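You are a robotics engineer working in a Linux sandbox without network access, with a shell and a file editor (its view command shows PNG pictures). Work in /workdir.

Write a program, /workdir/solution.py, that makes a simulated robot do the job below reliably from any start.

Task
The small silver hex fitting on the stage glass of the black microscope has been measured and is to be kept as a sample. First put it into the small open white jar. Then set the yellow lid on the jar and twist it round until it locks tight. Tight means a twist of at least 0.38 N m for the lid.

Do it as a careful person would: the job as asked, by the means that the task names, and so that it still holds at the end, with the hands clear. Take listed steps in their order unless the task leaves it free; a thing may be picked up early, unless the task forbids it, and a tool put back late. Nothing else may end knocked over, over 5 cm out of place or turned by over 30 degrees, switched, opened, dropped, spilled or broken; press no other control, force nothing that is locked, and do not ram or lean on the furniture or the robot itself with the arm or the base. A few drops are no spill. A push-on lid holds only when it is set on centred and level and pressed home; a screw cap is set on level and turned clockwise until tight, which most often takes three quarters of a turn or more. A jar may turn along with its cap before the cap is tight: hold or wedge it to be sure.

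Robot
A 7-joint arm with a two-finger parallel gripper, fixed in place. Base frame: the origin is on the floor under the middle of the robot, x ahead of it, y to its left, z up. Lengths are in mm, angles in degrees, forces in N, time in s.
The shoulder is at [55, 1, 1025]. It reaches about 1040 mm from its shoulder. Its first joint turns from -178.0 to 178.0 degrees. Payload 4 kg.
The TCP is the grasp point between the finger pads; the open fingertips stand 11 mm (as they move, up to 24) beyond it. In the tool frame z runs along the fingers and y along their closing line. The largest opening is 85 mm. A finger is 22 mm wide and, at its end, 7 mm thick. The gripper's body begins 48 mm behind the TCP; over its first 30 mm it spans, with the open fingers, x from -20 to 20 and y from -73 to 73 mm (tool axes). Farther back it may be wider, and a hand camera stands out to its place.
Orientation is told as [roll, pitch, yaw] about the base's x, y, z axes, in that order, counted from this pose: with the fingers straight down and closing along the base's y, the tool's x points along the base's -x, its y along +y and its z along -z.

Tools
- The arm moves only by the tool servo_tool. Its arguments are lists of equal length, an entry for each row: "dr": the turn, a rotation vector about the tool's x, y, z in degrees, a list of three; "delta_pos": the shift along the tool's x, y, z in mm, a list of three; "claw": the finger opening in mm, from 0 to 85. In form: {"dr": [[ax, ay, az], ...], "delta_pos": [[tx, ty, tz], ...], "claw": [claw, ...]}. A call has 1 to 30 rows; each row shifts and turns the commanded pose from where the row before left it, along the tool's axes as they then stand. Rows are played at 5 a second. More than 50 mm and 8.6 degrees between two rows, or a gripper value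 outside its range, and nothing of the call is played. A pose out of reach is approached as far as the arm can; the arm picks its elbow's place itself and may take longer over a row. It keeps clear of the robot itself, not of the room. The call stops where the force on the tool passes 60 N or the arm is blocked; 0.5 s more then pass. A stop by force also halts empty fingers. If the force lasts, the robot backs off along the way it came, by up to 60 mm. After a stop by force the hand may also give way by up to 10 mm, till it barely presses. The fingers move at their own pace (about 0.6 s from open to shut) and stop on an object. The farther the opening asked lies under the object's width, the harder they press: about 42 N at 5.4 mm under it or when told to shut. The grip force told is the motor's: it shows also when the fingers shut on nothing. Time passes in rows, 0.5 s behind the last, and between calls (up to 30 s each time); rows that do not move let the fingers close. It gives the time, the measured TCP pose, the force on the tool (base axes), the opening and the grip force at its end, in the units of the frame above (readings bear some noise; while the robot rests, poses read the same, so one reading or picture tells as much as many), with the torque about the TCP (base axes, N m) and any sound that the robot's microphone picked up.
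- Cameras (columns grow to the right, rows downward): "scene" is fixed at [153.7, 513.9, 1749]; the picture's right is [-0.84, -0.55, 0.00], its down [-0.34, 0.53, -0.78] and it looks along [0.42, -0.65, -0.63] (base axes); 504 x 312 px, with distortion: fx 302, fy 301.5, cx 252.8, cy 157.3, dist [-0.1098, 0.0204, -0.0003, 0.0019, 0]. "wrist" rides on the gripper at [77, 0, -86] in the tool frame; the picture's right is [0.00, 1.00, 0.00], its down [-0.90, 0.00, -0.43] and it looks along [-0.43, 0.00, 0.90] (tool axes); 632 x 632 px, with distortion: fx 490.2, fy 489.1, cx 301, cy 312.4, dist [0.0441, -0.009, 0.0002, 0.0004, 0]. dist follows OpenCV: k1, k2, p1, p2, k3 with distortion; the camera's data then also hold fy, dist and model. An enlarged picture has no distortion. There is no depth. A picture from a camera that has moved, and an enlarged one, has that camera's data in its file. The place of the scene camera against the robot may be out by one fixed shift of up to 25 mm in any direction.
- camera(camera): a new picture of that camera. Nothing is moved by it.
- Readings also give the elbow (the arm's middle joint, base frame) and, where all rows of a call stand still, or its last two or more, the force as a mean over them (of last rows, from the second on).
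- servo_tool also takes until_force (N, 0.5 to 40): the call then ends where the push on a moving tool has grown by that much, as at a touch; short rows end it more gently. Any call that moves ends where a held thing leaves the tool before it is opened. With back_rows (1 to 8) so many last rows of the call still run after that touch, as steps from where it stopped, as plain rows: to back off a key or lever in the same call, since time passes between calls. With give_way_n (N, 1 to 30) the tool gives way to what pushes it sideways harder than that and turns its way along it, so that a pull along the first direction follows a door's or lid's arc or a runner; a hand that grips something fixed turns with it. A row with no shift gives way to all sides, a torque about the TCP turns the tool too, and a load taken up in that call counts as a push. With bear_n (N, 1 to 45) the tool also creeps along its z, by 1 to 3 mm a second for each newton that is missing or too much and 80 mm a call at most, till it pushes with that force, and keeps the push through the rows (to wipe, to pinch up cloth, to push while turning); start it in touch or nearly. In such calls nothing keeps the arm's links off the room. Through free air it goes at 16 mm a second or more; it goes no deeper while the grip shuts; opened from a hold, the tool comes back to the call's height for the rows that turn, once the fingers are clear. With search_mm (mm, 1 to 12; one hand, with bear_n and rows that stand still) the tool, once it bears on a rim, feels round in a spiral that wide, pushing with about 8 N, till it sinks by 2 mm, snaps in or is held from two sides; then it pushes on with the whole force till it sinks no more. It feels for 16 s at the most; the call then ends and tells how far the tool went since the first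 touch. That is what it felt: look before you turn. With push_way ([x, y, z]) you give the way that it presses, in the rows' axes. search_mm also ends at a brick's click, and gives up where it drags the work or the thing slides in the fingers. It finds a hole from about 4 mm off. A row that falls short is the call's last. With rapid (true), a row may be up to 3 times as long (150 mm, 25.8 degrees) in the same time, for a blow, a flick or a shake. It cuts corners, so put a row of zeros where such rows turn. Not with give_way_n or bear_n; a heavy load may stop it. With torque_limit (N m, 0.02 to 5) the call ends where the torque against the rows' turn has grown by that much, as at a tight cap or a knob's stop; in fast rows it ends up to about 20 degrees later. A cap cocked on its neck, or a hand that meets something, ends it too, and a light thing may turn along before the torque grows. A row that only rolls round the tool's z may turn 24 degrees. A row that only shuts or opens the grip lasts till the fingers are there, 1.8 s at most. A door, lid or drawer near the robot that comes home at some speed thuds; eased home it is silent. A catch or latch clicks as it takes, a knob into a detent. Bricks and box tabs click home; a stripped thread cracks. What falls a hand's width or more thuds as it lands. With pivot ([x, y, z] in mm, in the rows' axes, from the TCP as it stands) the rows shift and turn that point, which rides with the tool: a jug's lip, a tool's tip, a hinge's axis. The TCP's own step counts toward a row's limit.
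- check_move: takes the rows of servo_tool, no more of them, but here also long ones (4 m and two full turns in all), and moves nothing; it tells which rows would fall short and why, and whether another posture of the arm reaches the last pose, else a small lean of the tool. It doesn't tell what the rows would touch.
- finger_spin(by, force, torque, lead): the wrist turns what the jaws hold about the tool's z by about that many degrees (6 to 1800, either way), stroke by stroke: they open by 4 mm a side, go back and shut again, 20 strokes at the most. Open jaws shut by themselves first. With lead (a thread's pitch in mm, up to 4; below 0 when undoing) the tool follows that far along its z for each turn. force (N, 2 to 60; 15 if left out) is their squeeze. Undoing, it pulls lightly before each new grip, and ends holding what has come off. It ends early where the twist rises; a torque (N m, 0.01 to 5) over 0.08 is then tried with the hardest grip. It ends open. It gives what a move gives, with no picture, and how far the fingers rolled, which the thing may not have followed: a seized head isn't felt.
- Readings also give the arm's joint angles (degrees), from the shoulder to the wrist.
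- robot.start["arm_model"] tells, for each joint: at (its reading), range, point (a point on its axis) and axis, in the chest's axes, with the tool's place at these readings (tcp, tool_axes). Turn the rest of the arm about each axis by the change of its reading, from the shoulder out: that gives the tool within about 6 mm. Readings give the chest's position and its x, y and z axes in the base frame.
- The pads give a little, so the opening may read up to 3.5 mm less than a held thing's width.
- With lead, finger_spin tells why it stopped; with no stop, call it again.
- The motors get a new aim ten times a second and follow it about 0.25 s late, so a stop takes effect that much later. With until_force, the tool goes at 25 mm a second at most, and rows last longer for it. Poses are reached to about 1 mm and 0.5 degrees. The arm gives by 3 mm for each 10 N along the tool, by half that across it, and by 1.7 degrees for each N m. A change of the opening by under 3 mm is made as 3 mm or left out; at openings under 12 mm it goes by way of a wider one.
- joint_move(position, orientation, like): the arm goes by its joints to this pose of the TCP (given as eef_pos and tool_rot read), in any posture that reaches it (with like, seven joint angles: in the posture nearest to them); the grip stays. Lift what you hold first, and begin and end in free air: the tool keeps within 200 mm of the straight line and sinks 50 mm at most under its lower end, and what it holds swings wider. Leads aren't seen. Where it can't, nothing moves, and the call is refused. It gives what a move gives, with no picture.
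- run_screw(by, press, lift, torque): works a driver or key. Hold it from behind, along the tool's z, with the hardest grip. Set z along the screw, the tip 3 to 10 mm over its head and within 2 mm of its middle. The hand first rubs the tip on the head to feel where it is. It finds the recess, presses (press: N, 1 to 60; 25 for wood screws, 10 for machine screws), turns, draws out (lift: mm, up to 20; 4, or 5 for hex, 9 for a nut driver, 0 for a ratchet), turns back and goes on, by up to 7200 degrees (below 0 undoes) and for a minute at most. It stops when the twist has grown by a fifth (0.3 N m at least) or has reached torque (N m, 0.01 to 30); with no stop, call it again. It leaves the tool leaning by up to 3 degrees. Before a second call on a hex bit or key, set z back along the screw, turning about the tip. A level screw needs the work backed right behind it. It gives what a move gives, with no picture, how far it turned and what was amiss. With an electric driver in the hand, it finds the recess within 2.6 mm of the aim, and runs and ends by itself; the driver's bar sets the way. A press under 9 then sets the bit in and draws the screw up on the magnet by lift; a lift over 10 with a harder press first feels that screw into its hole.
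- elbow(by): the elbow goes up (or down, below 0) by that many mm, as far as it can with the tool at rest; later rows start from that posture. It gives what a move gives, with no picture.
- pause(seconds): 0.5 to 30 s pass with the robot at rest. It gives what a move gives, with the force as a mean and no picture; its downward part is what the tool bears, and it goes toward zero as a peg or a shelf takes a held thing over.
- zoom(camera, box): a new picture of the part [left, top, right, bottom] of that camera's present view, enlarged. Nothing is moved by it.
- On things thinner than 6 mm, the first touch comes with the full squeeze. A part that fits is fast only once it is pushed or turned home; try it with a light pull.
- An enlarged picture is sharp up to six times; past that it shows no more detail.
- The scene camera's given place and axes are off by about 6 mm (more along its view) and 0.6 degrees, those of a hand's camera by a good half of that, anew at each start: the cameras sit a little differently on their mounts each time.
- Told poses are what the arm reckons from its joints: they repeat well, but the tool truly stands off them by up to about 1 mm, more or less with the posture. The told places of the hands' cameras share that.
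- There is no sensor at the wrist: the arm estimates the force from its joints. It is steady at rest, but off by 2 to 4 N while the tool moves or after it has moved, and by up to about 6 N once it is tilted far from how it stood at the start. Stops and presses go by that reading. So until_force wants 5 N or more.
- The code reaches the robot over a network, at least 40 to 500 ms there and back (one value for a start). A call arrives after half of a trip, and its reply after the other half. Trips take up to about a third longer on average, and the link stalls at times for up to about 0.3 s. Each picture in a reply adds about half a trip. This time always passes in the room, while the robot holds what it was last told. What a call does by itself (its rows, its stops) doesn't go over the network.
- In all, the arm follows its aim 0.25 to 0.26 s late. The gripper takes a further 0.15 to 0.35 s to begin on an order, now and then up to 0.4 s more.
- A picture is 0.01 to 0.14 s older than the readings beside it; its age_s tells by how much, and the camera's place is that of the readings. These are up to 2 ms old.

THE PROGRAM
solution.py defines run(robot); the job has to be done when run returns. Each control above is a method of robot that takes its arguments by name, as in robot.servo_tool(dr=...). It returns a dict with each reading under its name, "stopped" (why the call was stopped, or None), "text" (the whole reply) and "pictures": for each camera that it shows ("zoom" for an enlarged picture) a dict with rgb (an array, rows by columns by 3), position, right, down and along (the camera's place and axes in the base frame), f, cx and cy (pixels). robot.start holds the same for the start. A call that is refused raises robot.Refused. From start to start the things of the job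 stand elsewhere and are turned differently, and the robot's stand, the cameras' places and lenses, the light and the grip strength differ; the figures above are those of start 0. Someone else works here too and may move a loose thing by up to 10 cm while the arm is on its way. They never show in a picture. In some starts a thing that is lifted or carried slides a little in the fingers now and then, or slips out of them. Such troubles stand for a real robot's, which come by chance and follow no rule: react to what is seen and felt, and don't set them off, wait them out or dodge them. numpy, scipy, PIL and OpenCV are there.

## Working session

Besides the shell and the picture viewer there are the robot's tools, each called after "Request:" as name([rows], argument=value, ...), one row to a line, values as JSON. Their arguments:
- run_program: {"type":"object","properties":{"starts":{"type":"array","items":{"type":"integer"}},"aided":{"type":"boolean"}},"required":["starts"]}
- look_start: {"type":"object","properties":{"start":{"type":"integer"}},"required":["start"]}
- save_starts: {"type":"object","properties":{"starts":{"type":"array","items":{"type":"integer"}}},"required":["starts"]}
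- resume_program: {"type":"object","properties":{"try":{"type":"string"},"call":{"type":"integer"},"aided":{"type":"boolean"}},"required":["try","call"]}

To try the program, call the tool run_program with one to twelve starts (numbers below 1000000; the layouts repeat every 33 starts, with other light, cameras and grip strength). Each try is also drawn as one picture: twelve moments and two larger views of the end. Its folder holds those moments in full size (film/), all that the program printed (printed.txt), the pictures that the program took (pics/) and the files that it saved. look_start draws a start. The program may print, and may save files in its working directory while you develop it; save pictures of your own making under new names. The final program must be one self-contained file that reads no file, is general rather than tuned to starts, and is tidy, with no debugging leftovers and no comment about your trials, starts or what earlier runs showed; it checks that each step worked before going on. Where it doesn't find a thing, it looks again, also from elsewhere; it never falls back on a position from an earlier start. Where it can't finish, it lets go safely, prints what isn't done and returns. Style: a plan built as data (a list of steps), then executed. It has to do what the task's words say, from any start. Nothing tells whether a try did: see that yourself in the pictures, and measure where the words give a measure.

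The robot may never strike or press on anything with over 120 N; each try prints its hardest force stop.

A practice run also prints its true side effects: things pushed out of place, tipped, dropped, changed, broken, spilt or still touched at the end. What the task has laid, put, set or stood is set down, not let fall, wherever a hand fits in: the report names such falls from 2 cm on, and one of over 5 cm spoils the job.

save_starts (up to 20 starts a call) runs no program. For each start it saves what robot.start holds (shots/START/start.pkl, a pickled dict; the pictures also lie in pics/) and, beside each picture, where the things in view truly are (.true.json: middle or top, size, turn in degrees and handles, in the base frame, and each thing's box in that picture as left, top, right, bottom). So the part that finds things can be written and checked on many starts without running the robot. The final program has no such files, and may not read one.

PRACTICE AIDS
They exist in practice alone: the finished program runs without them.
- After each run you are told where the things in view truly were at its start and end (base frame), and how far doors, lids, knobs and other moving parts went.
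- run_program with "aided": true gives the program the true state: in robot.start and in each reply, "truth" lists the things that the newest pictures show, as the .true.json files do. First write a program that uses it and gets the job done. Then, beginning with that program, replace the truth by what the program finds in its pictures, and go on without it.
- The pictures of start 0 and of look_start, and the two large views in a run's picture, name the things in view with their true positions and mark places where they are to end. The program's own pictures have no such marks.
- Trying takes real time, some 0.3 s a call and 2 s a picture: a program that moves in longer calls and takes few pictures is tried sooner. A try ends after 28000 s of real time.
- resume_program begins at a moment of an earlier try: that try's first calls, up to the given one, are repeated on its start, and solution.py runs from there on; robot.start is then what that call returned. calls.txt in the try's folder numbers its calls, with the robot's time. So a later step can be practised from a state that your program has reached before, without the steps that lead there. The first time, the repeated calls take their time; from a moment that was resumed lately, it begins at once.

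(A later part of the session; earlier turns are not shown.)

```bash
cd /workdir && cat src/b_arm.py
```

```text
class Kinematics:
    """The arm's geometry, from the model that the robot tells."""

    def __init__(self, start):
        model, chest = start["arm_model"], np.array(start["chest position"])
        self.angles, self.limits = np.array(model["at"]), np.array(model["range"], float)
        self.points = np.array(model["point"]) + chest
        self.axes = np.array([unit(axis) for axis in model["axis"]])
        self.tcp = Pose(np.array(model["tcp"]) + chest, np.array(model["tool_axes"]).T)
        self.shoulder = at(self.points[0], self.points[1][2])
        self.upper_arm = float(np.linalg.norm(self.points[3] - self.points[1]))
        self.forearm = float(np.linalg.norm(self.points[5] - self.points[3]))
        self.hand_length = float((self.tcp.p - self.points[5]) @ self.tcp.R[:, 2])

    def pose(self, joints):
        R, shift = np.eye(3), np.zeros(3)
        for turn, point in zip(turned(self.axes * (joints - self.angles)[:, None]), self.points):
            shift, R = shift + R @ (point - turn @ point), R @ turn
        return Pose(R @ self.tcp.p + shift, R @ self.tcp.R)

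    def wrist(self, pose):
        return pose.p - self.hand_length * pose.R[:, 2] - self.shoulder

    def posture(self, pose):
        """The joint angles that reach the pose with the elbow up and the wrist bent forward."""
        wrist, upper, fore = self.wrist(pose), self.upper_arm, self.forearm
        elbow = np.arccos(np.clip((wrist @ wrist - upper ** 2 - fore ** 2) / (2 * upper * fore), -1, 1))
        lean = np.arctan2(np.hypot(*wrist[:2]), wrist[2]) - np.arctan2(fore * np.sin(elbow), upper + fore * np.cos(elbow))
        lean, elbow = np.degrees([lean, elbow])
        hand = (turned(UP * bearing(wrist)) @ turned((0, lean + elbow, 0))).T @ pose.R
        return np.array([bearing(wrist), lean, 0, elbow, -bearing(hand[:, 2]), np.degrees(np.arccos(hand[2, 2])),
                         bearing(hand[2])])

    def reaches(self, pose):
        joints = self.posture(pose)
        return joints[3] > 15 and np.all((self.limits[:, 0] + 2 < joints) & (joints < self.limits[:, 1] - 2))

    def ease(self, pose):
        """Up to 1 where the arm holds this pose freely; below 0 where it is stretched, folded or locked straight."""
        wrist, joints = self.wrist(pose), self.posture(pose)
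        slack = self.upper_arm + self.forearm - np.linalg.norm(wrist)
        spare = np.minimum(joints - self.limits[:, 0], self.limits[:, 1] - joints).min()
        return min(1, (slack - 8) / 70, (np.hypot(*wrist[:2]) - 100) / 80, (joints[5] - 10) / 25, (spare - 3) / 12)

    def path(self, start, end):
        """The tool's poses while the joints turn evenly from one posture to another."""
        return [self.pose(joints) for joints in np.linspace(start, end, 25)]


class Arm:
    """Moves of the tool to poses in the base frame."""

    def __init__(self, robot):
        self.robot, self.reading, self.claw = robot, robot.start, 85.0
        self.kinematics = Kinematics(robot.start)

    @property
    def pose(self):
        turn = Rotation.from_euler("xyz", self.reading["tool_rot"], degrees=True).as_matrix()
        return Pose(np.array(self.reading["eef_pos"], float), turn @ TOOL_AT_ZERO)

    @property
    def joints(self):
        return np.array(self.reading["joint angles"], float)

    @property
    def force(self):
        return np.array(self.reading.get("mean force", self.reading["wrist_force"]), float)

    @property
    def torque(self):
        return np.array(self.reading["ft_torque"], float)

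    @property
    def gap(self):
        return self.reading["finger_gap"]

    def rows(self, poses):
        pairs = list(zip([self.pose] + poses, poses))
        return {"dr": [turn_between(a.R, b.R).tolist() for a, b in pairs],
                "delta_pos": [(a.R.T @ (b.p - a.p)).tolist() for a, b in pairs],
                "claw": [float(self.claw)] * len(pairs)}

    def play(self, poses, **options):
        """Play one row for each pose; tells why the arm stopped early, or None."""
        rows = self.rows(poses)
        for first in range(0, len(poses), 30):
            self.reading = self.robot.servo_tool(**{k: v[first:first + 30] for k, v in rows.items()}, **options)
            if self.reading["stopped"]:
                return self.reading["stopped"]
        return None

    def can_reach(self, goals):
        return "would fall short" not in self.robot.check_move(**self.rows(along([self.pose] + goals, 400, 60)))

    def move(self, *goals, step=30.0, **options):
        """Go straight from goal to goal; it is a setback not to arrive."""
        poses = []
        for a, b in zip((self.pose,) + goals, goals):
            poses += between(a, b, step, 7.0) + [b]
        stopped = self.play(poses[:-1], **options)
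        if stopped or np.linalg.norm(self.pose.p - goals[-1].p) > 8:
            raise Setback(f"the arm did not get there ({stopped or 'out of reach'})")

    def settle(self, goal, **options):
        """Go to the goal, and once more if much error is left."""
        self.move(goal, **options)
        if np.linalg.norm(self.pose.p - goal.p) > 1.2 or np.linalg.norm(turn_between(self.pose.R, goal.R)) > 1:
            self.move(goal, **options)

    def feel(self, by, force=6.0):
        """Creep along this shift; tells whether something was touched."""
        return bool(self.play(between(self.pose, shifted(self.pose, by), 2.0, 7.0), until_force=force))

    def grip(self, opening):
        if opening != self.claw:
            self.claw = opening
            self.play([self.pose])

    def rest(self):
        self.play([self.pose] * 2)

    def unload(self):
        """Give way to what the tool presses on, so that nothing springs when the fingers open."""
        for _ in range(3):
            if np.linalg.norm(self.force) > 6:
                self.play(between(self.pose, shifted(self.pose, self.force * GIVE), 4.0, 7.0))

    def swing(self, pose):
        """Go by the joints to the pose."""
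        angles = Rotation.from_matrix(pose.R @ TOOL_AT_ZERO).as_euler("xyz", degrees=True)
        self.reading = self.robot.joint_move(position=pose.p.tolist(), orientation=angles.tolist(),
                                             like=self.kinematics.posture(pose).tolist())
        if self.reading["stopped"]:
            raise Setback(f"the arm did not get there ({self.reading['stopped']})")
```

```bash
cd /workdir && cat src/c_view.py
```

```text
class View:
    """A picture and its camera. For the wrist camera, mount is its error in the tool frame: shift and turn."""

    def __init__(self, picture, hand=None, gap=None, mount=np.zeros(6)):
        self.picture, self.hand, self.gap = picture, hand, gap
        self.focal = np.array([picture["f"], picture.get("fy", picture["f"])])
        self.middle = np.array([picture["cx"], picture["cy"]])
        self.lens = np.array(picture.get("dist", np.zeros(5)), float)
        self.remount(mount)
        rgb = picture["rgb"].astype(np.float32)
        self.light = np.log(rgb.mean(2) + 10)
        yellow = np.log((rgb[..., 1] + 10) / (rgb[..., 2] + 10))
        self.yellow = yellow - np.median(yellow)
        self.hidden = np.zeros(self.light.shape, np.float32)
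        if hand is not None:
            for part in finger_parts(gap):
                outline = cv2.convexHull(self.project(hand.p + part @ hand.R.T).clip(-3000, 3000).astype(np.int32))
                cv2.fillConvexPoly(self.hidden, outline, np.nan)

    def remount(self, mount):
        self.position = np.array(self.picture["position"], float)
        self.axes = np.column_stack([self.picture[name] for name in ("right", "down", "along")])
        if self.hand is not None:
            self.position = self.position + self.hand.R @ mount[:3]
            self.axes = turned(self.hand.R @ mount[3:]) @ self.axes

    def project(self, points):
        ray = (points - self.position) @ self.axes
        x, y = np.moveaxis(np.clip(ray[..., :2] / np.maximum(ray[..., 2:], 1e-3), -9, 9), -1, 0)
        k1, k2, p1, p2, _ = self.lens
        r2 = np.minimum(x * x + y * y, 1.6)
        gain = 1 + k1 * r2 + k2 * r2 * r2
        bent = np.stack([x * gain + 2 * p1 * x * y + p2 * (r2 + 2 * x * x),
                         y * gain + 2 * p2 * x * y + p1 * (r2 + 2 * y * y)], -1)
        return self.middle + self.focal * bent

    def on_level(self, pixels, z):
        """Where the rays of these pixels meet the level z."""
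        flat = ((np.asarray(pixels, float) - self.middle) / self.focal).reshape(-1, 1, 2)
        flat = cv2.undistortPoints(flat, np.eye(3), self.lens)[:, 0]
        rays = np.column_stack([flat, np.ones(len(flat))]) @ self.axes.T
        return self.position + rays * (z - self.position[2]) / rays[:, 2:]

    def sample(self, image, points):
        """The image's values at these points of the room; NaN where they are out of sight."""
        u, v = np.moveaxis(self.project(points), -1, 0)
        return map_coordinates(image + self.hidden, [v, u], order=1, cval=np.nan)


def average(values, least=0.5):
    """The mean along the last axis of what is in sight; NaN where too little of it is."""
    seen = np.isfinite(values)
    mean = np.where(seen, values, 0).sum(-1) / np.maximum(seen.sum(-1), 1)
    return np.where(seen.mean(-1) >= least, mean, np.nan)


def grid(centre, spans, steps):
    axes = [c + np.arange(-span, span + step / 2, step) for c, span, step in zip(centre, spans, steps)]
    return np.stack(np.meshgrid(*axes, indexing="ij"), -1)


def search(score, centre, spans, steps, refinements=0):
    """The best place on a grid, then on ever finer ones round it, and its score."""
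    steps = np.array(steps, float)
    for _ in range(refinements + 1):
        places = grid(centre, spans, steps).reshape(-1, len(steps))
        scores = np.concatenate([score(places[k:k + 4000]) for k in range(0, len(places), 4000)])
        scores = np.nan_to_num(scores, nan=-9.0)
        centre, spans, steps = places[scores.argmax()], steps, steps / 3
    return centre, float(scores.max())


def placed(shape, places):
    """Copies of a shape's points at places (x, y) or (x, y, yaw)."""
    yaw = np.radians(places[:, 2:3]) if places.shape[1] > 2 else np.zeros((len(places), 1))
    c, s, (x, y, z) = np.cos(yaw), np.sin(yaw), shape.T
    return np.stack([places[:, :1] + c * x - s * y, places[:, 1:2] + s * x + c * y, z + 0 * c], -1)


def square(half, z, count):
    along = np.linspace(-0.85, 0.85, count) * GLASS_HALF
    return np.array([p for a in along for side in (-half, half) for p in ((a, side, z), (side, a, z))])


def find_glass(view, shoulder):
    """The microscope's frame, from the light square of glass on the black stage; or None."""
    pane = at_level(grid((0, 0), (55, 55), (27.5, 27.5)), GLASS_Z)
    wings = at_level(grid((0, 0), (100, 195), (20, 15)), GLASS_Z)
    wings = wings[abs(wings[:, 1]) > 125]

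    def light(shape, places):
        return view.sample(view.light, placed(shape, places))

    def contrast(places):
        glass, black = light(pane, places), light(square(97, GLASS_Z, 6), places)
        spread = sum(average(abs(part - average(part)[:, None])) for part in (glass, black))
        return average(glass, 0.7) - average(black, 0.7) - 1.5 * spread

    def edges(width):
        inside, outside = square(GLASS_HALF - width, GLASS_Z, 12), square(GLASS_HALF + width, GLASS_Z, 12)
        return lambda places: average(np.clip(light(inside, places) - light(outside, places), -0.6, 0.6), 0.8)

    place, score = search(contrast, (*shoulder[:2], 0), (1000, 1000, 30), (20, 20, 30))
    place, _ = search(edges(8), place, (28, 28, 45), (4, 4, 3))
    place, sharpness = search(edges(2.5), place, (8, 8, 4), (1.6, 1.6, 1), 2)
    view.debug = (score, sharpness)
    if score < 0.25 or sharpness < 0.33:
        return None
    ahead = bearing(at(place, 0) - shoulder)
    ways = np.array([(*place[:2], ahead + wrap(place[2] + turn - ahead, 180)) for turn in (0, 90)])
    tone = np.nanmedian(light(square(97, GLASS_Z, 6), ways))
    unlike_stage = np.nan_to_num(average(np.minimum(abs(light(wings, ways) - tone), 0.7), 0.2), nan=0.3)
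    view.debug += tuple(unlike_stage)
    way = ways[np.argmin(unlike_stage + 0.004 * abs(ways[:, 2] - ahead))]
    return Site(way[:2], way[2])


def find_jar(view, near, reach):
    """The middle of the open jar's rim, from the white rim, the dark mouth and the orange band; or None."""
    facing = bearing(view.position - near)
    front = circle(1.0, 24)[np.cos(np.radians(np.arange(24) * 15 - facing)) > 0.2]

    def ring(image, radius, places, count=24):
        return view.sample(image, placed(circle(radius, count) + UP * RIM_Z, places))

    def looks(places):
        mouth = average(ring(view.light, 19.5, places)) - average(ring(view.light, 11, places, 8))
        band = average(view.sample(view.yellow, placed(front * 22.5 + UP * (RIM_Z - 14), places)))
        band = band - average(ring(view.yellow, 16, places, 8))
        return np.minimum(mouth, 2.5 * band)

    def rim(places):
        top = ring(view.light, 19.5, places, 60)
        return average(np.clip(2 * top - ring(view.light, 17.3, places, 60) - ring(view.light, 21.7, places, 60),
                               -0.8, 0.8), 0.3)

    place, score = search(looks, near[:2], (reach, reach), (2.5, 2.5))
    place, sharpness = search(rim, place, (5, 5), (0.8, 0.8), 2)
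    view.debug = (score, sharpness)
    return at(place, RIM_Z) if score > 0.4 and sharpness > 0.25 else None


def lid_outline(view, middles, axis, width):
    """How sharply yellow ends at the outline of a lid with this axis, for each of these middles."""
    across = unit(np.cross(axis, view.axes[:, 0]))
    out = circle(1.0, 48) @ np.array([across, np.cross(axis, across), axis])
    facing = out @ (view.position - middles.mean(0)) > LID_R
    edge = middles[:, None] + np.where(facing, -LID_H / 2, LID_H / 2)[:, None] * axis
    inside, outside = (view.sample(view.yellow, edge + out * (LID_R + d)) for d in (-width, width))
    return average(np.clip(inside - outside, -0.7, 0.7), 0.35)


def find_lid(view, near, reach, top):
    """The middle of the lid, lying level with its top at this height; or None."""
    def disc(places):
        inside = view.sample(view.yellow, placed(np.vstack([circle(17, 8), circle(7, 3)]) + UP * top, places))
        return average(np.minimum(inside, 0.8), 0.7)

    def outline(width):
        return lambda places: lid_outline(view, at_level(places, top - LID_H / 2), UP, width)

    place, yellow = search(disc, near[:2], (reach, reach), (5, 5))
    place, _ = search(outline(4), place, (20, 20), (2, 2))
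    place, sharpness = search(outline(1.2), place, (4, 4), (0.8, 0.8), 2)
    view.debug = (yellow, sharpness)
    return at(place, top - LID_H / 2) if yellow > 0.5 and sharpness > 0.2 else None


def fitting_edges(axes, sight):
    """Points on the edges of a fitting with these axes that are seen from this direction, and the ways across
    the edges; the points are counted from the middle of its foot."""
    sight = axes.T @ unit(sight)
    corners, side = circle(HEX_R, 6), unit(np.cross(UP, sight) + 1e-6) * STUB_R
    lines = [(corners[k - 1] + z * UP, corners[k] + z * UP) for k in range(6) for z in (0, HEX_H)]
    lines += [(corner, corner + HEX_H * UP) for corner in corners]
    lines += [(s * side + z * UP, s * side + (z + 9) * UP) for s in (-1, 1) for z in (HEX_H, HEX_H + 9)]
    points = [a + (b - a) * t for a, b in lines for t in (0.2, 0.4, 0.6, 0.8)]
    along = [b - a for a, b in lines for _ in range(4)]
    for radius, z, count in ((STUB_R - 0.3, FITTING_H, 24), (BORE_R, FITTING_H, 12), (STUB_R, HEX_H, 20),
                             (BORE_R, 0, 12)):
        points += list(circle(radius, count) + z * UP)
        along += list(np.cross(UP, circle(1, count)))
    points, across = np.array(points), np.cross(along, sight)
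    ray = points[:, None] + np.arange(1, 36)[:, None] * sight
    flats = (ray @ (circle(1, 12)[1::2]).T).max(-1)
    radius, z = np.hypot(ray[..., 0], ray[..., 1]), ray[..., 2]
    solid = (z > 0.2) & ((flats < 12.7) & (z < HEX_H - 0.2) | (radius < STUB_R - 0.5) & (z < FITTING_H - 0.2))
    seen = ~solid.any(1)
    across = across / np.maximum(np.linalg.norm(across, axis=1, keepdims=True), 1e-6)
    return points[seen] @ axes.T, across[seen] @ axes.T


def fitting_outline(view, feet, axes, width):
    """How sharp the picture is along the edges of a fitting with these axes, for each of these feet."""
    points, across = fitting_edges(axes, view.position - feet.mean(0))
    one, other = (view.sample(view.light, feet[:, None] + points + d * across) for d in (-width, width))
    return average(np.minimum(abs(one - other), 0.4), 0.4)


def fit_fitting(view, axes, foot, plane, reach, step, width, spins, refinements=0):
    """The best score and pose of a fitting, shifted from this foot in a plane and spun about its own axis."""
    fits = []
    for spin in spins:
        spun = axes @ turned(UP * spin)
        shift, score = search(lambda shifts: fitting_outline(view, foot + shifts @ plane, spun, width),
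                              (0, 0), (reach, reach), (step, step), refinements)
        fits.append((score, Pose(foot + shift @ plane, spun)))
    return max(fits, key=lambda fit: fit[0])


def find_standing_fitting(view, near, reach):
    """The pose of the fitting's foot, standing on the level of near; or None."""
    level = np.eye(3)[:2]
    _, pose = fit_fitting(view, np.eye(3), near, level, reach, 2.0, 1.6, (0, 30))
    score, pose = fit_fitting(view, np.eye(3), pose.p, level, 4, 0.8, 0.8, range(0, 60, 10), 1)
    view.debug = (score,)
    return pose if score > 0.15 else None


def find_held_fitting(view, expected):
    """The pose of the fitting between the fingers, where it may have slid or swung from the expected one."""
    hand, grip = view.hand, expected.p + expected.R[:, 2] * GRIP_ON_STUB
    plane, fits = hand.R[:, [0, 2]].T, []
    for swing in range(-30, 31, 5):
        axes = turned(hand.R[:, 1] * swing) @ expected.R
        for reach in (2, 10):
            score, pose = fit_fitting(view, axes, grip - axes[:, 2] * GRIP_ON_STUB, plane, reach, 1.0, 0.9, (0,))
            fits.append((score - 0.002 * abs(swing) - 0.003 * np.linalg.norm(pose.p - expected.p), pose))
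    pose = max(fits, key=lambda fit: fit[0])[1]
    score, pose = fit_fitting(view, pose.R, pose.p, plane, 1.5, 0.5, 0.6, (-10, -5, 0, 5, 10))
    view.debug = (score,)
    return pose if score > 0.12 else None


def find_held_lid(view, expected):
    """The pose of the lid's middle between the fingers, where it may have slid or swung; or None."""
    plane, fits = view.hand.R[:, [0, 2]].T, []
    for swing in range(-24, 25, 2):
        axes = turned(view.hand.R[:, 1] * swing) @ expected.R

        def outline(width):
            return lambda shifts: lid_outline(view, expected.p + shifts @ plane, axes[:, 2], width)

        shift, _ = search(outline(1.5), (0, 0), (12, 12), (1, 1))
        shift, score = search(outline(0.6), shift, (2, 2), (0.4, 0.4))
        fits.append((score - 0.01 * abs(swing) - 0.01 * np.linalg.norm(shift),
                     Pose(expected.p + shift @ plane, axes)))
    score, pose = max(fits, key=lambda fit: fit[0])
    view.debug = (score,)
    return pose if score > 0.2 else None


def jar_shows(view, rim):
    """Whether the jar's orange band shows where it would be with its rim there."""
    front = np.array([toward(bearing(view.position - rim) + a) for a in range(-40, 41, 5)])
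    band = max(average(view.sample(view.yellow, rim + front * 22.5 - UP * drop), 0.2) for drop in range(10, 19))
    view.debug = (band,)
    return band > 0.3


def jar_is_filled(view, rim):
    """Whether something shows through the jar's mouth, against its plain floor."""
    floor = at_level(grid(rim[:2], (20, 20), (1, 1)), COUNTER_Z + 4)
    mouth = floor + (view.position - floor) * (RIM_Z - floor[0, 2]) / (view.position[2] - floor[0, 2])
    seen = (np.hypot(*(floor - rim)[:, :2].T) < 19) & (np.hypot(*(mouth - rim)[:, :2].T) < MOUTH_R - 4)
    light = view.sample(cv2.GaussianBlur(view.light, (0, 0), 1.5), floor[seen])
    spread = np.nanpercentile(light, 97) - np.nanpercentile(light, 3) if np.isfinite(light).sum() > 100 else 0
    view.debug = (spread, seen.sum())
    return bool(spread > 0.4)


def mount_error(views, centre):
    """The wrist camera's error on its mount, from how the counter's grain shifts between the views; or None."""
    spots = grid(centre[:2], (200, 200), (1, 1))
    ground = at_level(spots, COUNTER_Z).reshape(*spots.shape[:2], 3)
    maps = [view.sample(view.light - cv2.GaussianBlur(view.light, (0, 0), 12), ground) for view in views]
    pairs = []
    for (i, first), (j, second) in itertools.combinations(enumerate(maps), 2):
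        ours, theirs = [], []
        for r, c in itertools.product(range(32, 370, 24), repeat=2):
            patch, field = first[r - 16:r + 17, c - 16:c + 17], second[r - 30:r + 31, c - 30:c + 31]
            if np.isnan(patch).any() or np.isnan(field).any():
                continue
            match = cv2.matchTemplate(field, patch, cv2.TM_CCOEFF_NORMED)
            a, b = np.unravel_index(match.argmax(), match.shape)
            if match[a, b] > 0.7 and 0 < a < 28 and 0 < b < 28:
                shift = [(lo - hi) / (2 * (lo + hi - 2 * peak)) for lo, peak, hi in
                         (match[a - 1:a + 2, b], match[a, b - 1:b + 2])]
                ours.append(ground[r, c])
                theirs.append(ground[r, c] + (a - 14 + shift[0], b - 14 + shift[1], 0))
        if len(ours) >= 8:
            pairs.append((views[i], views[i].project(np.array(ours)), views[j], views[j].project(np.array(theirs))))

    def misfit(mount):
        for view in views:
            view.remount(mount)
        gaps = [(a.on_level(u, COUNTER_Z) - b.on_level(v, COUNTER_Z))[:, :2].ravel() for a, u, b, v in pairs]
        return np.concatenate(gaps + [mount * (0.1, 0.1, 0.1, 1, 1, 1)])

    if len(pairs) < 3:
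        return None
    fit = least_squares(misfit, np.zeros(6), loss="cauchy", f_scale=0.7, x_scale=(1, 1, 1, 0.2, 0.2, 0.2))
    views[0].debug = (len(pairs), len(fit.fun), np.median(abs(fit.fun)))
    return fit.x if np.median(abs(misfit(fit.x))) < 0.7 else None
```

```bash
cd /workdir && cat src/d_job.py
```

```text
def hand_at(point, heading, tilt, beyond):
    """The pose that has this point between the fingers, so far beyond the TCP."""
    R = tool(heading, tilt)
    return Pose(point - beyond * R[:, 2], R)


def drawn_back(pose, back, up=0.0):
    return shifted(pose, UP * up - toward(heading_of(pose.R)) * back)


def withdrawn(pose, back, up=0.0):
    return shifted(pose, UP * up - pose.R[:, 2] * back)


class Rover:
    """Gets the hand about the microscope, and looks."""

    def __init__(self, robot):
        self.robot, self.arm = robot, Arm(robot)
        self.kinematics = self.arm.kinematics
        self.site, self.mount = None, np.zeros(6)

    def look(self):
        self.arm.rest()
        return View(self.robot.camera(camera="wrist")["pictures"]["wrist"], self.arm.pose, self.arm.gap, self.mount)

    def azimuth(self, point):
        return bearing(point - self.kinematics.shoulder)

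    def merit(self, poses, opening, floor=-np.inf, jar=None):
        """Up to 1 where these poses are easy for the arm and leave room round the hand; below 0 where they fail."""
        ease = min(map(self.kinematics.ease, poses))
        return ease if ease < 0 else min(ease, (self.site.clearance(poses, opening, floor, jar) - 3) / 17)

    def best(self, plans, opening, floor=-np.inf, jar=None):
        """The best of these plans, each a cost and a list of poses."""
        rated = [(self.merit(poses, opening, floor, jar), cost, poses) for cost, poses in plans]
        rated = [(merit - cost, poses) for merit, cost, poses in rated if merit > 0]
        if not rated:
            raise Setback("there is no room for the hand")
        return max(rated, key=lambda plan: plan[0])[1]

    def vantage(self, target, distance, aside=0, tilt=20):
        """A pose that aims the camera at the target, from about this side and tilt."""
        plans = []
        for turn, lean in itertools.product(range(-60, 61, 15), range(-20, 31, 10)):
            R = tool(self.azimuth(target) + aside + turn, tilt + lean)
            pose = Pose(target - R @ (CAMERA + distance * CAMERA_AIM), R)
            plans.append((0.004 * abs(turn) + 0.012 * abs(lean), [pose]))
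        return self.best(plans, 85, CLUTTER_Z + 15)[0]

    def hub(self, azimuth, tilt=55):
        """A pose near the robot and high up, clear of the room wherever the microscope stands."""
        return Pose(at(self.kinematics.shoulder + toward(azimuth) * 370, 1300), tool(azimuth, tilt))

    def aloft(self, pose):
        """The pose lifted above the stage and drawn away from the lens."""
        out = at(pose.p - self.site.origin, 0)
        return Pose(at(self.site.origin + unit(out) * max(np.linalg.norm(out), 260), max(pose.p[2], 1220)), pose.R)

    def is_clear(self, poses):
        """Whether the hand has room on this way, or as much as at its ends."""
        opening = round(self.arm.gap)
        ends = self.site.clearance([poses[0], poses[-1]], opening, CLUTTER_Z)
        return self.site.clearance(poses, opening, CLUTTER_Z) > min(25, ends - 3)

    def can_swing(self, start, end):
        """Whether turning the joints evenly takes the hand on a clear and fairly straight way."""
        path = self.kinematics.path(start, end)
        points = np.array([pose.p for pose in path])
        line = np.linspace(points[0], points[-1], 50)
        stray = np.linalg.norm(points[:, None] - line, axis=-1).min(1).max()
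        return stray < 150 and points[:, 2].min() > line[:, 2].min() - 30 and self.is_clear(path)

    def go(self, goal):
        """Bring the empty hand to a pose in free air by the joints, round the microscope."""
        here = self.arm.pose
        up, over = self.aloft(here), self.aloft(goal)
        hubs = [self.hub(self.azimuth(pose.p)) for pose in (here, goal)]
        for route in ([goal], [over, goal], [up, goal], [up, over, goal], [up, hubs[1], goal],
                      [up, hubs[0], over, goal], [up, *hubs, over, goal]):
            postures = [self.arm.joints] + [self.kinematics.posture(pose) for pose in route]
            if all(map(self.kinematics.reaches, route)) and all(map(self.can_swing, postures, postures[1:])):
                for pose in route:
                    self.arm.swing(pose)
                return
        raise Setback("there is no clear way for the arm")

    def carry(self, goal):
        """Take what the hand holds to a pose in free air on straight lines, round the microscope."""
        here = self.arm.pose
        top = max(here.p[2], goal.p[2])
        above = [Pose(at(pose.p, top), pose.R) for pose in (here, goal)]
        for route in ([goal], above + [goal], [self.aloft(here), self.aloft(goal), goal]):
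            if self.is_clear(along([here] + route, 20, 8)) and self.arm.can_reach(route):
                return self.arm.move(*route)
        raise Setback("there is no clear way for the hand")

    def views(self, targets, distance, tilt):
        """Pictures of one target after the other, and then of each from other sides."""
        for aside, target in itertools.product((-25, 35, -80), targets):
            try:
                self.go(self.vantage(target, distance, aside, tilt))
            except Setback:
                continue
            yield self.look(), target

    def search_counter(self, name, find, guess):
        """Look for a thing where it was last seen, then all over the counter."""
        spots = [self.site.point(x, y, COUNTER_Z) for x, y in COUNTER_SPOTS]
        for view, spot in self.views(spots if guess is None else [guess] + spots, 260, 15):
            found = find(view, spot, 220)
            if found is not None:
                return found
        raise Setback(f"the {name} is not to be seen")


def find_loose_lid(view, near, reach):
    return find_lid(view, near, reach, COUNTER_Z + LID_H)


def find_capped_jar(view, near, reach):
    lid = find_lid(view, near, reach, CAPPED_Z)
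    return None if lid is None else at(lid, RIM_Z)


class Job(Rover):
    """The steps of the job, and what is known of the things."""

    def __init__(self, robot):
        super().__init__(robot)
        self.jar = self.jar_home = self.lid = self.fitting = self.held = None
        self.filled = self.capped = self.threaded = self.tight = False

    def find_microscope(self):
        self.arm.move(Pose(at(self.arm.pose.p, max(self.arm.pose.p[2], 1200)), self.arm.pose.R))
        shoulder = self.kinematics.shoulder
        for azimuth in (-15, -55, 25, 65, -95, -35, 5, 45):
            self.arm.swing(self.hub(azimuth, 65))
            first = find_glass(self.look(), shoulder)
            if not first:
                continue
            dip = np.degrees(np.arctan2(1410 - GLASS_Z, apart(first.origin, shoulder) - 330))
            self.arm.swing(self.hub(self.azimuth(first.origin), np.clip(108 - dip, 50, 75)))
            second = find_glass(self.look(), shoulder)
            if second and apart(first.origin, second.origin) < 60:
                self.site = second
                return
        raise Setback("the microscope is not to be seen")

    def survey_counter(self):
        """Calibrate the wrist camera on the counter's grain, and find the jar and the lid."""
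        centre, views = self.site.point(*COUNTER_SPOTS[0], COUNTER_Z), []
        for distance, aside, tilt in ((390, 0, 50), (300, -60, 35), (260, 0, 0), (300, 60, 15), (300, -110, 10)):
            try:
                self.go(self.vantage(centre, distance, aside, tilt))
                views.append(self.look())
            except Setback:
                continue
        mount = mount_error(views, centre)
        if mount is None:
            raise Setback("the views of the counter do not agree")
        self.mount = mount

        def first_seen(find):
            return next((found for found in (find(view, centre, 280) for view in views[::-1]) if found is not None), None)

        self.lid, self.jar = first_seen(find_loose_lid), first_seen(find_jar)
        if self.lid is None:
            self.lid = self.search_counter("lid", find_loose_lid, None)
        if self.jar is None:
            self.jar = self.search_counter("jar", find_jar, None)

    # Holding things

    def take(self, name, thing, narrowest, widest):
        """Shut the fingers on a thing with this pose; they push it to the middle between them."""
        self.arm.grip(0)
        if not narrowest < self.arm.gap < widest:
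            raise Setback(f"the fingers did not shut on the {name}")
        across = self.arm.pose.R[:, 1]
        centred = shifted(thing, across * (across @ (self.arm.pose.p - thing.p)))
        self.held = Hold(name, self.arm.gap, self.arm.pose, centred)

    def hold(self, thing):
        self.held = self.held._replace(hand=self.arm.pose, thing=thing)

    @property
    def thing(self):
        """The pose of what the hand holds."""
        return moved_with(self.arm.pose, self.held.hand, self.held.thing)

    def release(self, opening):
        self.arm.unload()
        self.arm.grip(opening)
        self.held = None

    def free_spot(self):
        """A bare place on the counter near the hand."""
        others = [self.jar] + ([] if self.capped or self.held.name == "lid" else [self.lid])
        spots = [self.site.point(x, y, COUNTER_Z) for x in range(-190, -80, 35) for y in range(290, 440, 35)]
        return max(spots, key=lambda spot: min(110, *(apart(spot, other) for other in others))
                   - 0.05 * apart(spot, self.arm.pose.p))

    def let_go(self):
        """After a setback: set down what the hand still holds, open it and draw it clear."""
        arm = self.arm
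        arm.unload()
        arm.play([arm.pose] * 5)
        if self.held and arm.gap > self.held.gap - 6:
            if self.held.name != "jar":
                with contextlib.suppress(Setback):
                    self.carry(standing(arm.pose, self.thing, self.free_spot() + UP * 75))
            arm.feel(-UP * (self.thing.p[2] - COUNTER_Z + 10))
        if self.held:
            setattr(self, self.held.name, self.thing.p)
        self.release(min(85, arm.gap + 14))
        arm.play(between(arm.pose, withdrawn(arm.pose, 50, 10), 10, 7), until_force=15)

    # The jar

    def spot_jar(self, view):
        """Update the jar's place from a view; tells whether it stands about where it was thought to."""
        def find(view, near, reach):
            for capped in (self.capped, not self.capped) if self.filled and not self.held else (self.capped,):
                found = (find_capped_jar if capped else find_jar)(view, near, reach)
                if found is not None:
                    self.capped, self.threaded, self.tight = capped, self.threaded and capped, self.tight and capped
                    return found
            return None

        found = find(view, self.jar, 20)
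        if found is None:
            found = find(view, self.jar, 130)
        if found is None:
            self.jar = self.search_counter("jar", find, self.jar)
            return False
        shift, self.jar = apart(found, self.jar), found
        return shift < 12

    def jar_plans(self, place, heading, tilt):
        """Plans to take the jar by its top at this place, or to bring it there, from about this heading."""
        for turn in range(-180, 180, 5):
            pose = hand_at(at(place, JAR_GRIP_Z), self.site.yaw + turn, tilt, 14)
            cost = 0.004 * abs(wrap(self.site.yaw + turn - heading))
            yield cost, [withdrawn(pose, 60, 50), withdrawn(pose, 60), shifted(pose, UP * LIFT), pose]

    def room_to_hold(self, place):
        """The merit of the best steep hold on a jar at this place."""
        return max(self.merit(poses, 60) for _, poses in list(self.jar_plans(place, 0, STEEP))[::3])

    def room_to_turn(self, place):
        """The merit of turning the hand round and round above a jar at this place."""
        poses = [Pose(at(place, z), tool(self.azimuth(place) + turn))
                 for turn in range(0, 360, 30) for z in (982, 1030)]
        return min(self.merit(poses[:2], 62), (self.site.clearance(poses, 62) - 3) / 17)

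    def take_jar(self, tilt):
        self.arm.grip(60)
        for _ in range(4):
            heading = self.site.yaw - (60 if tilt == FLAT else 0)
            above, behind, _, grasp = self.best(self.jar_plans(self.jar, heading, tilt), 60)
            self.go(above)
            if not self.spot_jar(self.look()):
                continue
            self.arm.move(behind, until_force=10)
            if self.spot_jar(self.look()):
                break
            self.arm.move(above)
        else:
            raise Setback("the jar does not stay in its place")
        if self.capped and not self.threaded:
            raise Setback("the jar cannot be carried by its loose lid")
        if self.jar_home is None:
            self.jar_home = self.jar
        self.arm.settle(hand_at(at(self.jar, JAR_GRIP_Z), heading_of(grasp.R), tilt, 14), until_force=10)
        self.take("jar", Pose(at(self.jar, JAR_GRIP_Z), np.eye(3)), 38, 50)

    def bring_jar(self, place, tilt):
        """Carry the jar low over the counter, round the base and the cases, until it hangs just above this place."""
        start, end = self.site.local(self.jar), self.site.local(place)
        way = [(start[0], min(start[1], LANE_Y)), (end[0], min(end[1], LANE_Y))]
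        if min(start[1], end[1]) < BEFORE_BASE:
            way[1:1] = [(LANE_X, y) for _, y in way]
        poses = [shifted(self.arm.pose, UP * LIFT)]
        for spot in [self.site.point(x, y, 0) for x, y in way] + [place]:
            poses.append(self.best(self.jar_plans(spot, heading_of(poses[-1].R), tilt), 60)[2])
        self.arm.move(*poses, shifted(poses[-1], UP * (4 - LIFT)), step=20)

    def set_jar_down(self):
        if not self.arm.feel(-UP * 14):
            raise Setback("the jar did not come to stand")
        self.jar = self.thing.p
        self.release(60)
        self.arm.move(withdrawn(self.arm.pose, 60))
        self.spot_jar(self.look())
        self.arm.move(shifted(self.arm.pose, UP * 50))

    def move_jar(self, place, tilt):
        self.take_jar(tilt)
        self.bring_jar(place, tilt)
        self.set_jar_down()

    def has_room(self):
        if self.threaded:
            return self.tight or self.site.local(self.jar)[1] < BEFORE_BASE or self.room_to_hold(self.jar) > 0.2
        return self.capped and self.held is not None or self.room_to_turn(self.jar) > 0.2

    def make_room(self):
        """Stand the jar where the hand can turn above it."""
        places = [self.site.point(x, y, RIM_Z) for x in range(-190, -60, 25) for y in range(260, 420, 25)]

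        def worth(place):
            free = 200 if self.capped else min(apart(point, self.lid) for point in np.linspace(self.jar, place, 12))
            return min(self.room_to_turn(place), (free - 55) / 60) - 0.001 * apart(place, self.jar)

        self.move_jar(max(places, key=worth), STEEP if self.site.local(self.jar)[1] < BEFORE_BASE else FLAT)

    def upright_plans(self, place, z, heading):
        """Plans to come down on a place with the fingers straight down, having seen it from just beside."""
        for turn in range(-150, 151, 15):
            pose = Pose(at(place, z), tool(self.azimuth(place) + turn))
            cost = 0.002 * abs(wrap(heading_of(pose.R) - heading))
            yield cost, [Pose(at(drawn_back(pose, 45).p, 1030), pose.R), pose]

    def look_down_on_jar(self):
        """A picture of the jar from right above."""
        self.arm.grip(62)
        for _ in range(4):
            self.go(self.best(self.upright_plans(self.jar, CAP_GRIP_Z, self.azimuth(self.jar)), 62)[0])
            view = self.look()
            if self.spot_jar(view):
                return view
        raise Setback("the jar does not stay in its place")

    # The fitting

    def find_fitting(self):
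        glass = at(self.site.origin, GLASS_Z)
        self.arm.grip(85)
        for view, _ in self.views([glass], 280, 65):
            site = find_glass(view, self.kinematics.shoulder)
            if site and apart(site.origin, glass) < 30 and abs(wrap(site.yaw - self.site.yaw)) < 10:
                self.site = site
            for reach in (95, 200):
                fitting = find_standing_fitting(view, glass, reach)
                if fitting:
                    return fitting
        raise Setback("the fitting is not to be seen")

    def drop_plans(self, start, tilt):
        """Plans to go from this pose to the jar's mouth with the fitting."""
        for turn in range(-60, 91, 15):
            mouth = hand_at(self.jar + UP * (GRIP_ON_STUB - SINK), heading_of(start.R) + turn, tilt, 15)
            sight = drawn_back(mouth, 90, 30)
            over = Pose(at(sight.p, start.p[2]), sight.R)
            cost = 0.002 * abs(turn) + 0.01 * max(0, COUNTER_EDGE + 20 - self.site.local(sight.p)[0])
            yield cost, along([start, over, sight], 70, 20) + [over, sight, mouth]

    def take_fitting(self):
        fitting = self.find_fitting()
        self.arm.grip(45)
        for _ in range(4):
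            stub, plans = fitting.p + UP * GRIP_ON_STUB, []
            for aside, tilt in itertools.product(range(-90, 61, 10), range(50, 76, 5)):
                grasp = hand_at(stub, self.azimuth(stub) + aside, tilt, 15)
                poses = [drawn_back(grasp, 130, 30), drawn_back(grasp, 50, 5), shifted(grasp, UP * 12), grasp]
                plans.append((0.002 * abs(aside + 50) + 0.5 * (aside > 0) + 0.01 * abs(tilt - 62), poses))
            standby, behind, _, grasp = self.best(plans, 45)
            self.go(standby)
            self.arm.move(behind)
            seen = find_standing_fitting(self.look(), fitting.p, 12)
            if seen:
                break
            self.arm.move(standby)
            fitting = self.find_fitting()
        else:
            raise Setback("the fitting does not stay in its place")
        self.arm.settle(shifted(grasp, seen.p - fitting.p), until_force=8)
        self.take("fitting", seen, 17, 24)
        self.hold(find_standing_fitting(self.look(), seen.p, 4) or seen)
        self.arm.move(shifted(self.arm.pose, UP * 12))
        self.see_fitting(self.look())

    def see_fitting(self, view):
        fitting = find_held_fitting(view, self.thing) if self.arm.gap > 15 else None
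        if fitting is None:
            raise Setback("the fitting is not between the fingers")
        self.hold(fitting)

    def bottle_fitting(self):
        self.filled = jar_is_filled(self.look_down_on_jar(), self.jar)
        if self.filled or not self.has_room():
            return
        self.take_fitting()
        tilt = np.degrees(np.arccos(-self.arm.pose.R[2, 2]))
        self.arm.move(drawn_back(self.arm.pose, 70, 12))
        for _ in range(4):
            over, sight, _ = self.best(self.drop_plans(self.arm.pose, tilt), 22)[-3:]
            self.arm.move(over, sight)
            view = self.look()
            self.see_fitting(view)
            if not self.spot_jar(view):
                continue
            self.arm.move(standing(self.arm.pose, self.thing, self.jar + UP * 12))
            view = self.look()
            self.see_fitting(view)
            self.arm.settle(standing(self.arm.pose, self.thing, self.jar + UP * 4))
            if jar_shows(view, self.jar) and self.arm.feel(-UP * 34) and self.thing.p[2] < RIM_Z - SINK:
                break
            self.arm.move(Pose(at(self.arm.pose.p, sight.p[2]), self.arm.pose.R))
        else:
            raise Setback("the fitting does not go into the jar's mouth")
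        self.arm.play([self.arm.pose] * 5, bear_n=8, push_way=(self.arm.pose.R.T @ -UP).tolist())
        self.arm.grip(32)
        self.fitting, self.held = self.thing.p, None
        self.arm.move(shifted(self.arm.pose, UP * 70), step=10)
        self.filled = jar_is_filled(self.look_down_on_jar(), self.jar)

    # The lid

    def take_lid(self):
        self.arm.grip(62)
        for _ in range(4):
            plans = self.upright_plans(self.lid, LID_GRIP_Z, self.azimuth(self.lid))
            sight, grasp = self.best(plans, 62, jar=self.jar)
            self.go(sight)
            seen = find_loose_lid(self.look(), self.lid, 130)
            if seen is not None and apart(seen, self.lid) < 12:
                break
            self.lid = self.search_counter("lid", find_loose_lid, self.lid) if seen is None else seen
        else:
            raise Setback("the lid does not stay in its place")
        self.lid = seen
        self.arm.move(Pose(at(seen, 975), grasp.R))
        self.arm.settle(Pose(at(seen, LID_GRIP_Z), grasp.R), until_force=8)
        self.take("lid", Pose(seen, np.eye(3)), 43, 50)
        self.arm.move(Pose(at(seen, 1030), grasp.R))

    def see_lid(self, view):
        lid = find_held_lid(view, self.thing) if self.arm.gap > 40 else None
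        if lid is None:
            raise Setback("the lid is not between the fingers")
        self.hold(lid)

    def set_lid_on(self):
        self.take_lid()
        for _ in range(4):
            self.carry(self.best(self.upright_plans(self.jar, 985, heading_of(self.arm.pose.R)), 48)[0])
            view = self.look()
            self.see_lid(view)
            if not self.spot_jar(view):
                continue
            self.arm.move(standing(self.arm.pose, self.thing, self.jar + UP * (LID_H / 2 + 12)))
            self.see_lid(self.look())
            self.arm.settle(standing(self.arm.pose, self.thing, self.jar + UP * (LID_H / 2 + 3)))
            touched = self.arm.feel(-UP * 20)
            if touched and self.thing.p[2] > RIM_Z + 2:
                self.arm.play([self.arm.pose] * 3, bear_n=10, search_mm=3)
            if touched and self.thing.p[2] < RIM_Z + 2:
                self.capped, self.held = True, self.held._replace(name="jar")
                return
            self.arm.move(shifted(self.arm.pose, UP * 30))
        raise Setback("the lid does not go over the jar's neck")

    def roll(self, degrees, **options):
        """Turn the tool clockwise about its own axis."""
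        start, rows = self.arm.pose, int(abs(degrees) / 15) + 1
        return self.arm.play([Pose(start.p, start.R @ turned(UP * degrees * k / rows)) for k in range(1, rows + 1)],
                             **options)

    def run_lid_down(self):
        """Turn the lid, stroke by stroke, until the jar turns along with it."""
        arm, total = self.arm, 0
        if not self.held:
            self.look_down_on_jar()
            if not self.capped:
                raise Setback("the lid is not on the jar")
            arm.move(Pose(at(self.jar, 1005), arm.pose.R))
        while total < THREAD:
            if not self.held:
                self.roll(-np.clip(THREAD - total - 150 - arm.joints[6], 0, 160 - arm.joints[6]))
                arm.settle(Pose(at(self.jar, CAP_GRIP_Z), tool(heading_of(arm.pose.R))), until_force=8)
                self.take("jar", Pose(self.jar, np.eye(3)), 43, 50)
            stroke = min(arm.joints[6] + 160, THREAD - total)
            self.roll(stroke, bear_n=THREAD_PUSH)
            total += stroke
            self.jar = at(arm.pose.p, RIM_Z)
            self.release(62)
        arm.move(shifted(arm.pose, UP * 70))
        self.threaded = True

    def is_wedged(self):
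        x, y, _ = self.site.local(self.jar)
        return abs(x - (BASE_FRONT - JAR_R)) < 7 and abs(y - WEDGE_Y) < 15

    def wedge_jar(self):
        """Stand the jar against the front of the microscope's base."""
        self.take_jar(STEEP)
        self.bring_jar(self.site.point(BASE_FRONT - JAR_R - 12, WEDGE_Y, RIM_Z), STEEP)
        if not self.arm.feel(self.site.axes[:, 0] * 24):
            raise Setback("the jar does not meet the base")
        self.set_jar_down()

    def edge_plans(self):
        """Plans to set the tips of the shut fingers on the lid's edge, where a push toward the base turns it."""
        heading = self.site.yaw - EDGE_SIDE
        edge = at(self.jar, CAPPED_Z) - toward(heading) * LID_R
        for roll in range(0, 61, 10):
            R = tool(heading, EDGE_SLOPE) @ turned(UP * roll)
            middle = Pose(edge - R[:, 2] * FINGERTIP, R)
            first, last = (shifted(middle, toward(heading + 90) * way) for way in (-5, EDGE_STROKE - 5))
            yield 0.01 * abs(roll - 40), [withdrawn(first, 60), last, first]

    def twist(self, tare):
        """Press the jar by its lid's edge into the corner between the counter and the base, ever harder and off
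        centre, so that the lid turns; tells the twist that it bore."""
        arm, start, twists = self.arm, self.arm.pose.p, []
        goal, ahead = self.site.axes @ unit(EDGE_FORCE), toward(self.site.yaw + 90 - EDGE_SIDE)
        full = np.linalg.norm(EDGE_FORCE) - max(0, tare @ goal)
        for _ in range(16):
            force = arm.force - tare
            twists.append(-force @ ahead * LID_R / 1000)
            self.probe(*(force @ self.site.axes), np.linalg.norm(arm.force), 100 * twists[-1], (arm.pose.p - start) @ ahead)
            step = GIVE * (force - goal * min(full, np.linalg.norm(force) * 0.7 + 22))
            if (arm.pose.p - start) @ ahead > EDGE_STROKE:
                break
            if arm.play(between(arm.pose, shifted(arm.pose, step), 4, 7)):
                break
        return np.median(sorted(twists)[-3:])

    def probe(self, *values):
        pass

    def tighten_lid(self):
        arm = self.arm
        arm.grip(60)
        self.go(self.best(self.edge_plans(), 60)[0])
        self.spot_jar(self.look())
        if not self.is_wedged():
            raise Setback("the jar no longer stands against the base")
        touch = self.best(self.edge_plans(), 0)[-1]
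        arm.grip(0)
        arm.settle(shifted(touch, UP * 7), until_force=8)
        arm.rest()
        tare = arm.force
        if not arm.feel(-UP * 15):
            raise Setback("the fingers did not meet the lid's edge")
        twist = self.twist(tare)
        print(f"The lid bore a twist of {twist:.2f} N m.")
        self.threaded, self.tight = twist > TIGHT / 2, twist > TIGHT * 1.15
        arm.unload()
        arm.move(withdrawn(arm.pose, 60))
        arm.grip(60)
        self.spot_jar(self.look())

    def is_home(self):
        return apart(self.jar, self.jar_home) < 45

    def put_jar_back(self):
        """Stand the jar where it stood, by two holds if that is under the stage."""
        x, y, _ = self.site.local(self.jar_home)
        home = self.site.point(max(x, COUNTER_EDGE + 42), max(y, BESIDE_BASE), RIM_Z)
        steps = [home + self.site.axes[:, 1] * out for out in range(0, 101, 10)]
        place = next((place for place in steps if self.room_to_hold(place) > 0.4), steps[-1])
        if self.site.local(self.jar)[1] < BEFORE_BASE:
            self.move_jar(place, STEEP)
        if apart(self.jar, self.jar_home) > 35:
            self.move_jar(home, FLAT)


Step = namedtuple("Step", "name action done")

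PLAN = [
    Step("find the microscope", Job.find_microscope, lambda job: job.site is not None),
    Step("find the jar and the lid", Job.survey_counter, lambda job: job.jar is not None and job.lid is not None),
    Step("make room round the jar", Job.make_room, Job.has_room),
    Step("put the fitting into the jar", Job.bottle_fitting, lambda job: job.filled),
    Step("set the lid on the jar", Job.set_lid_on, lambda job: job.capped),
    Step("run the lid down its thread", Job.run_lid_down, lambda job: job.threaded),
    Step("wedge the jar", Job.wedge_jar, lambda job: job.tight or job.is_wedged()),
    Step("twist the lid tight", Job.tighten_lid, lambda job: job.tight),
    Step("put the jar back", Job.put_jar_back, Job.is_home),
]


def run(robot):
    """Always take the first step whose result does not hold, so that what comes undone is done again."""
    job, attempts = Job(robot), Counter()
    while step := next((step for step in PLAN if not step.done(job)), None):
        attempts[step] += 1
        if attempts[step] > ATTEMPTS:
            print("Not done: " + "; ".join(left.name for left in PLAN[PLAN.index(step):]) + ".")
            return
        try:
            step.action(job)
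        except (Setback, robot.Refused) as setback:
            print(f"{step.name}: {setback}")
            job.let_go()
    print("The fitting is in the jar and the lid is tight.")
```

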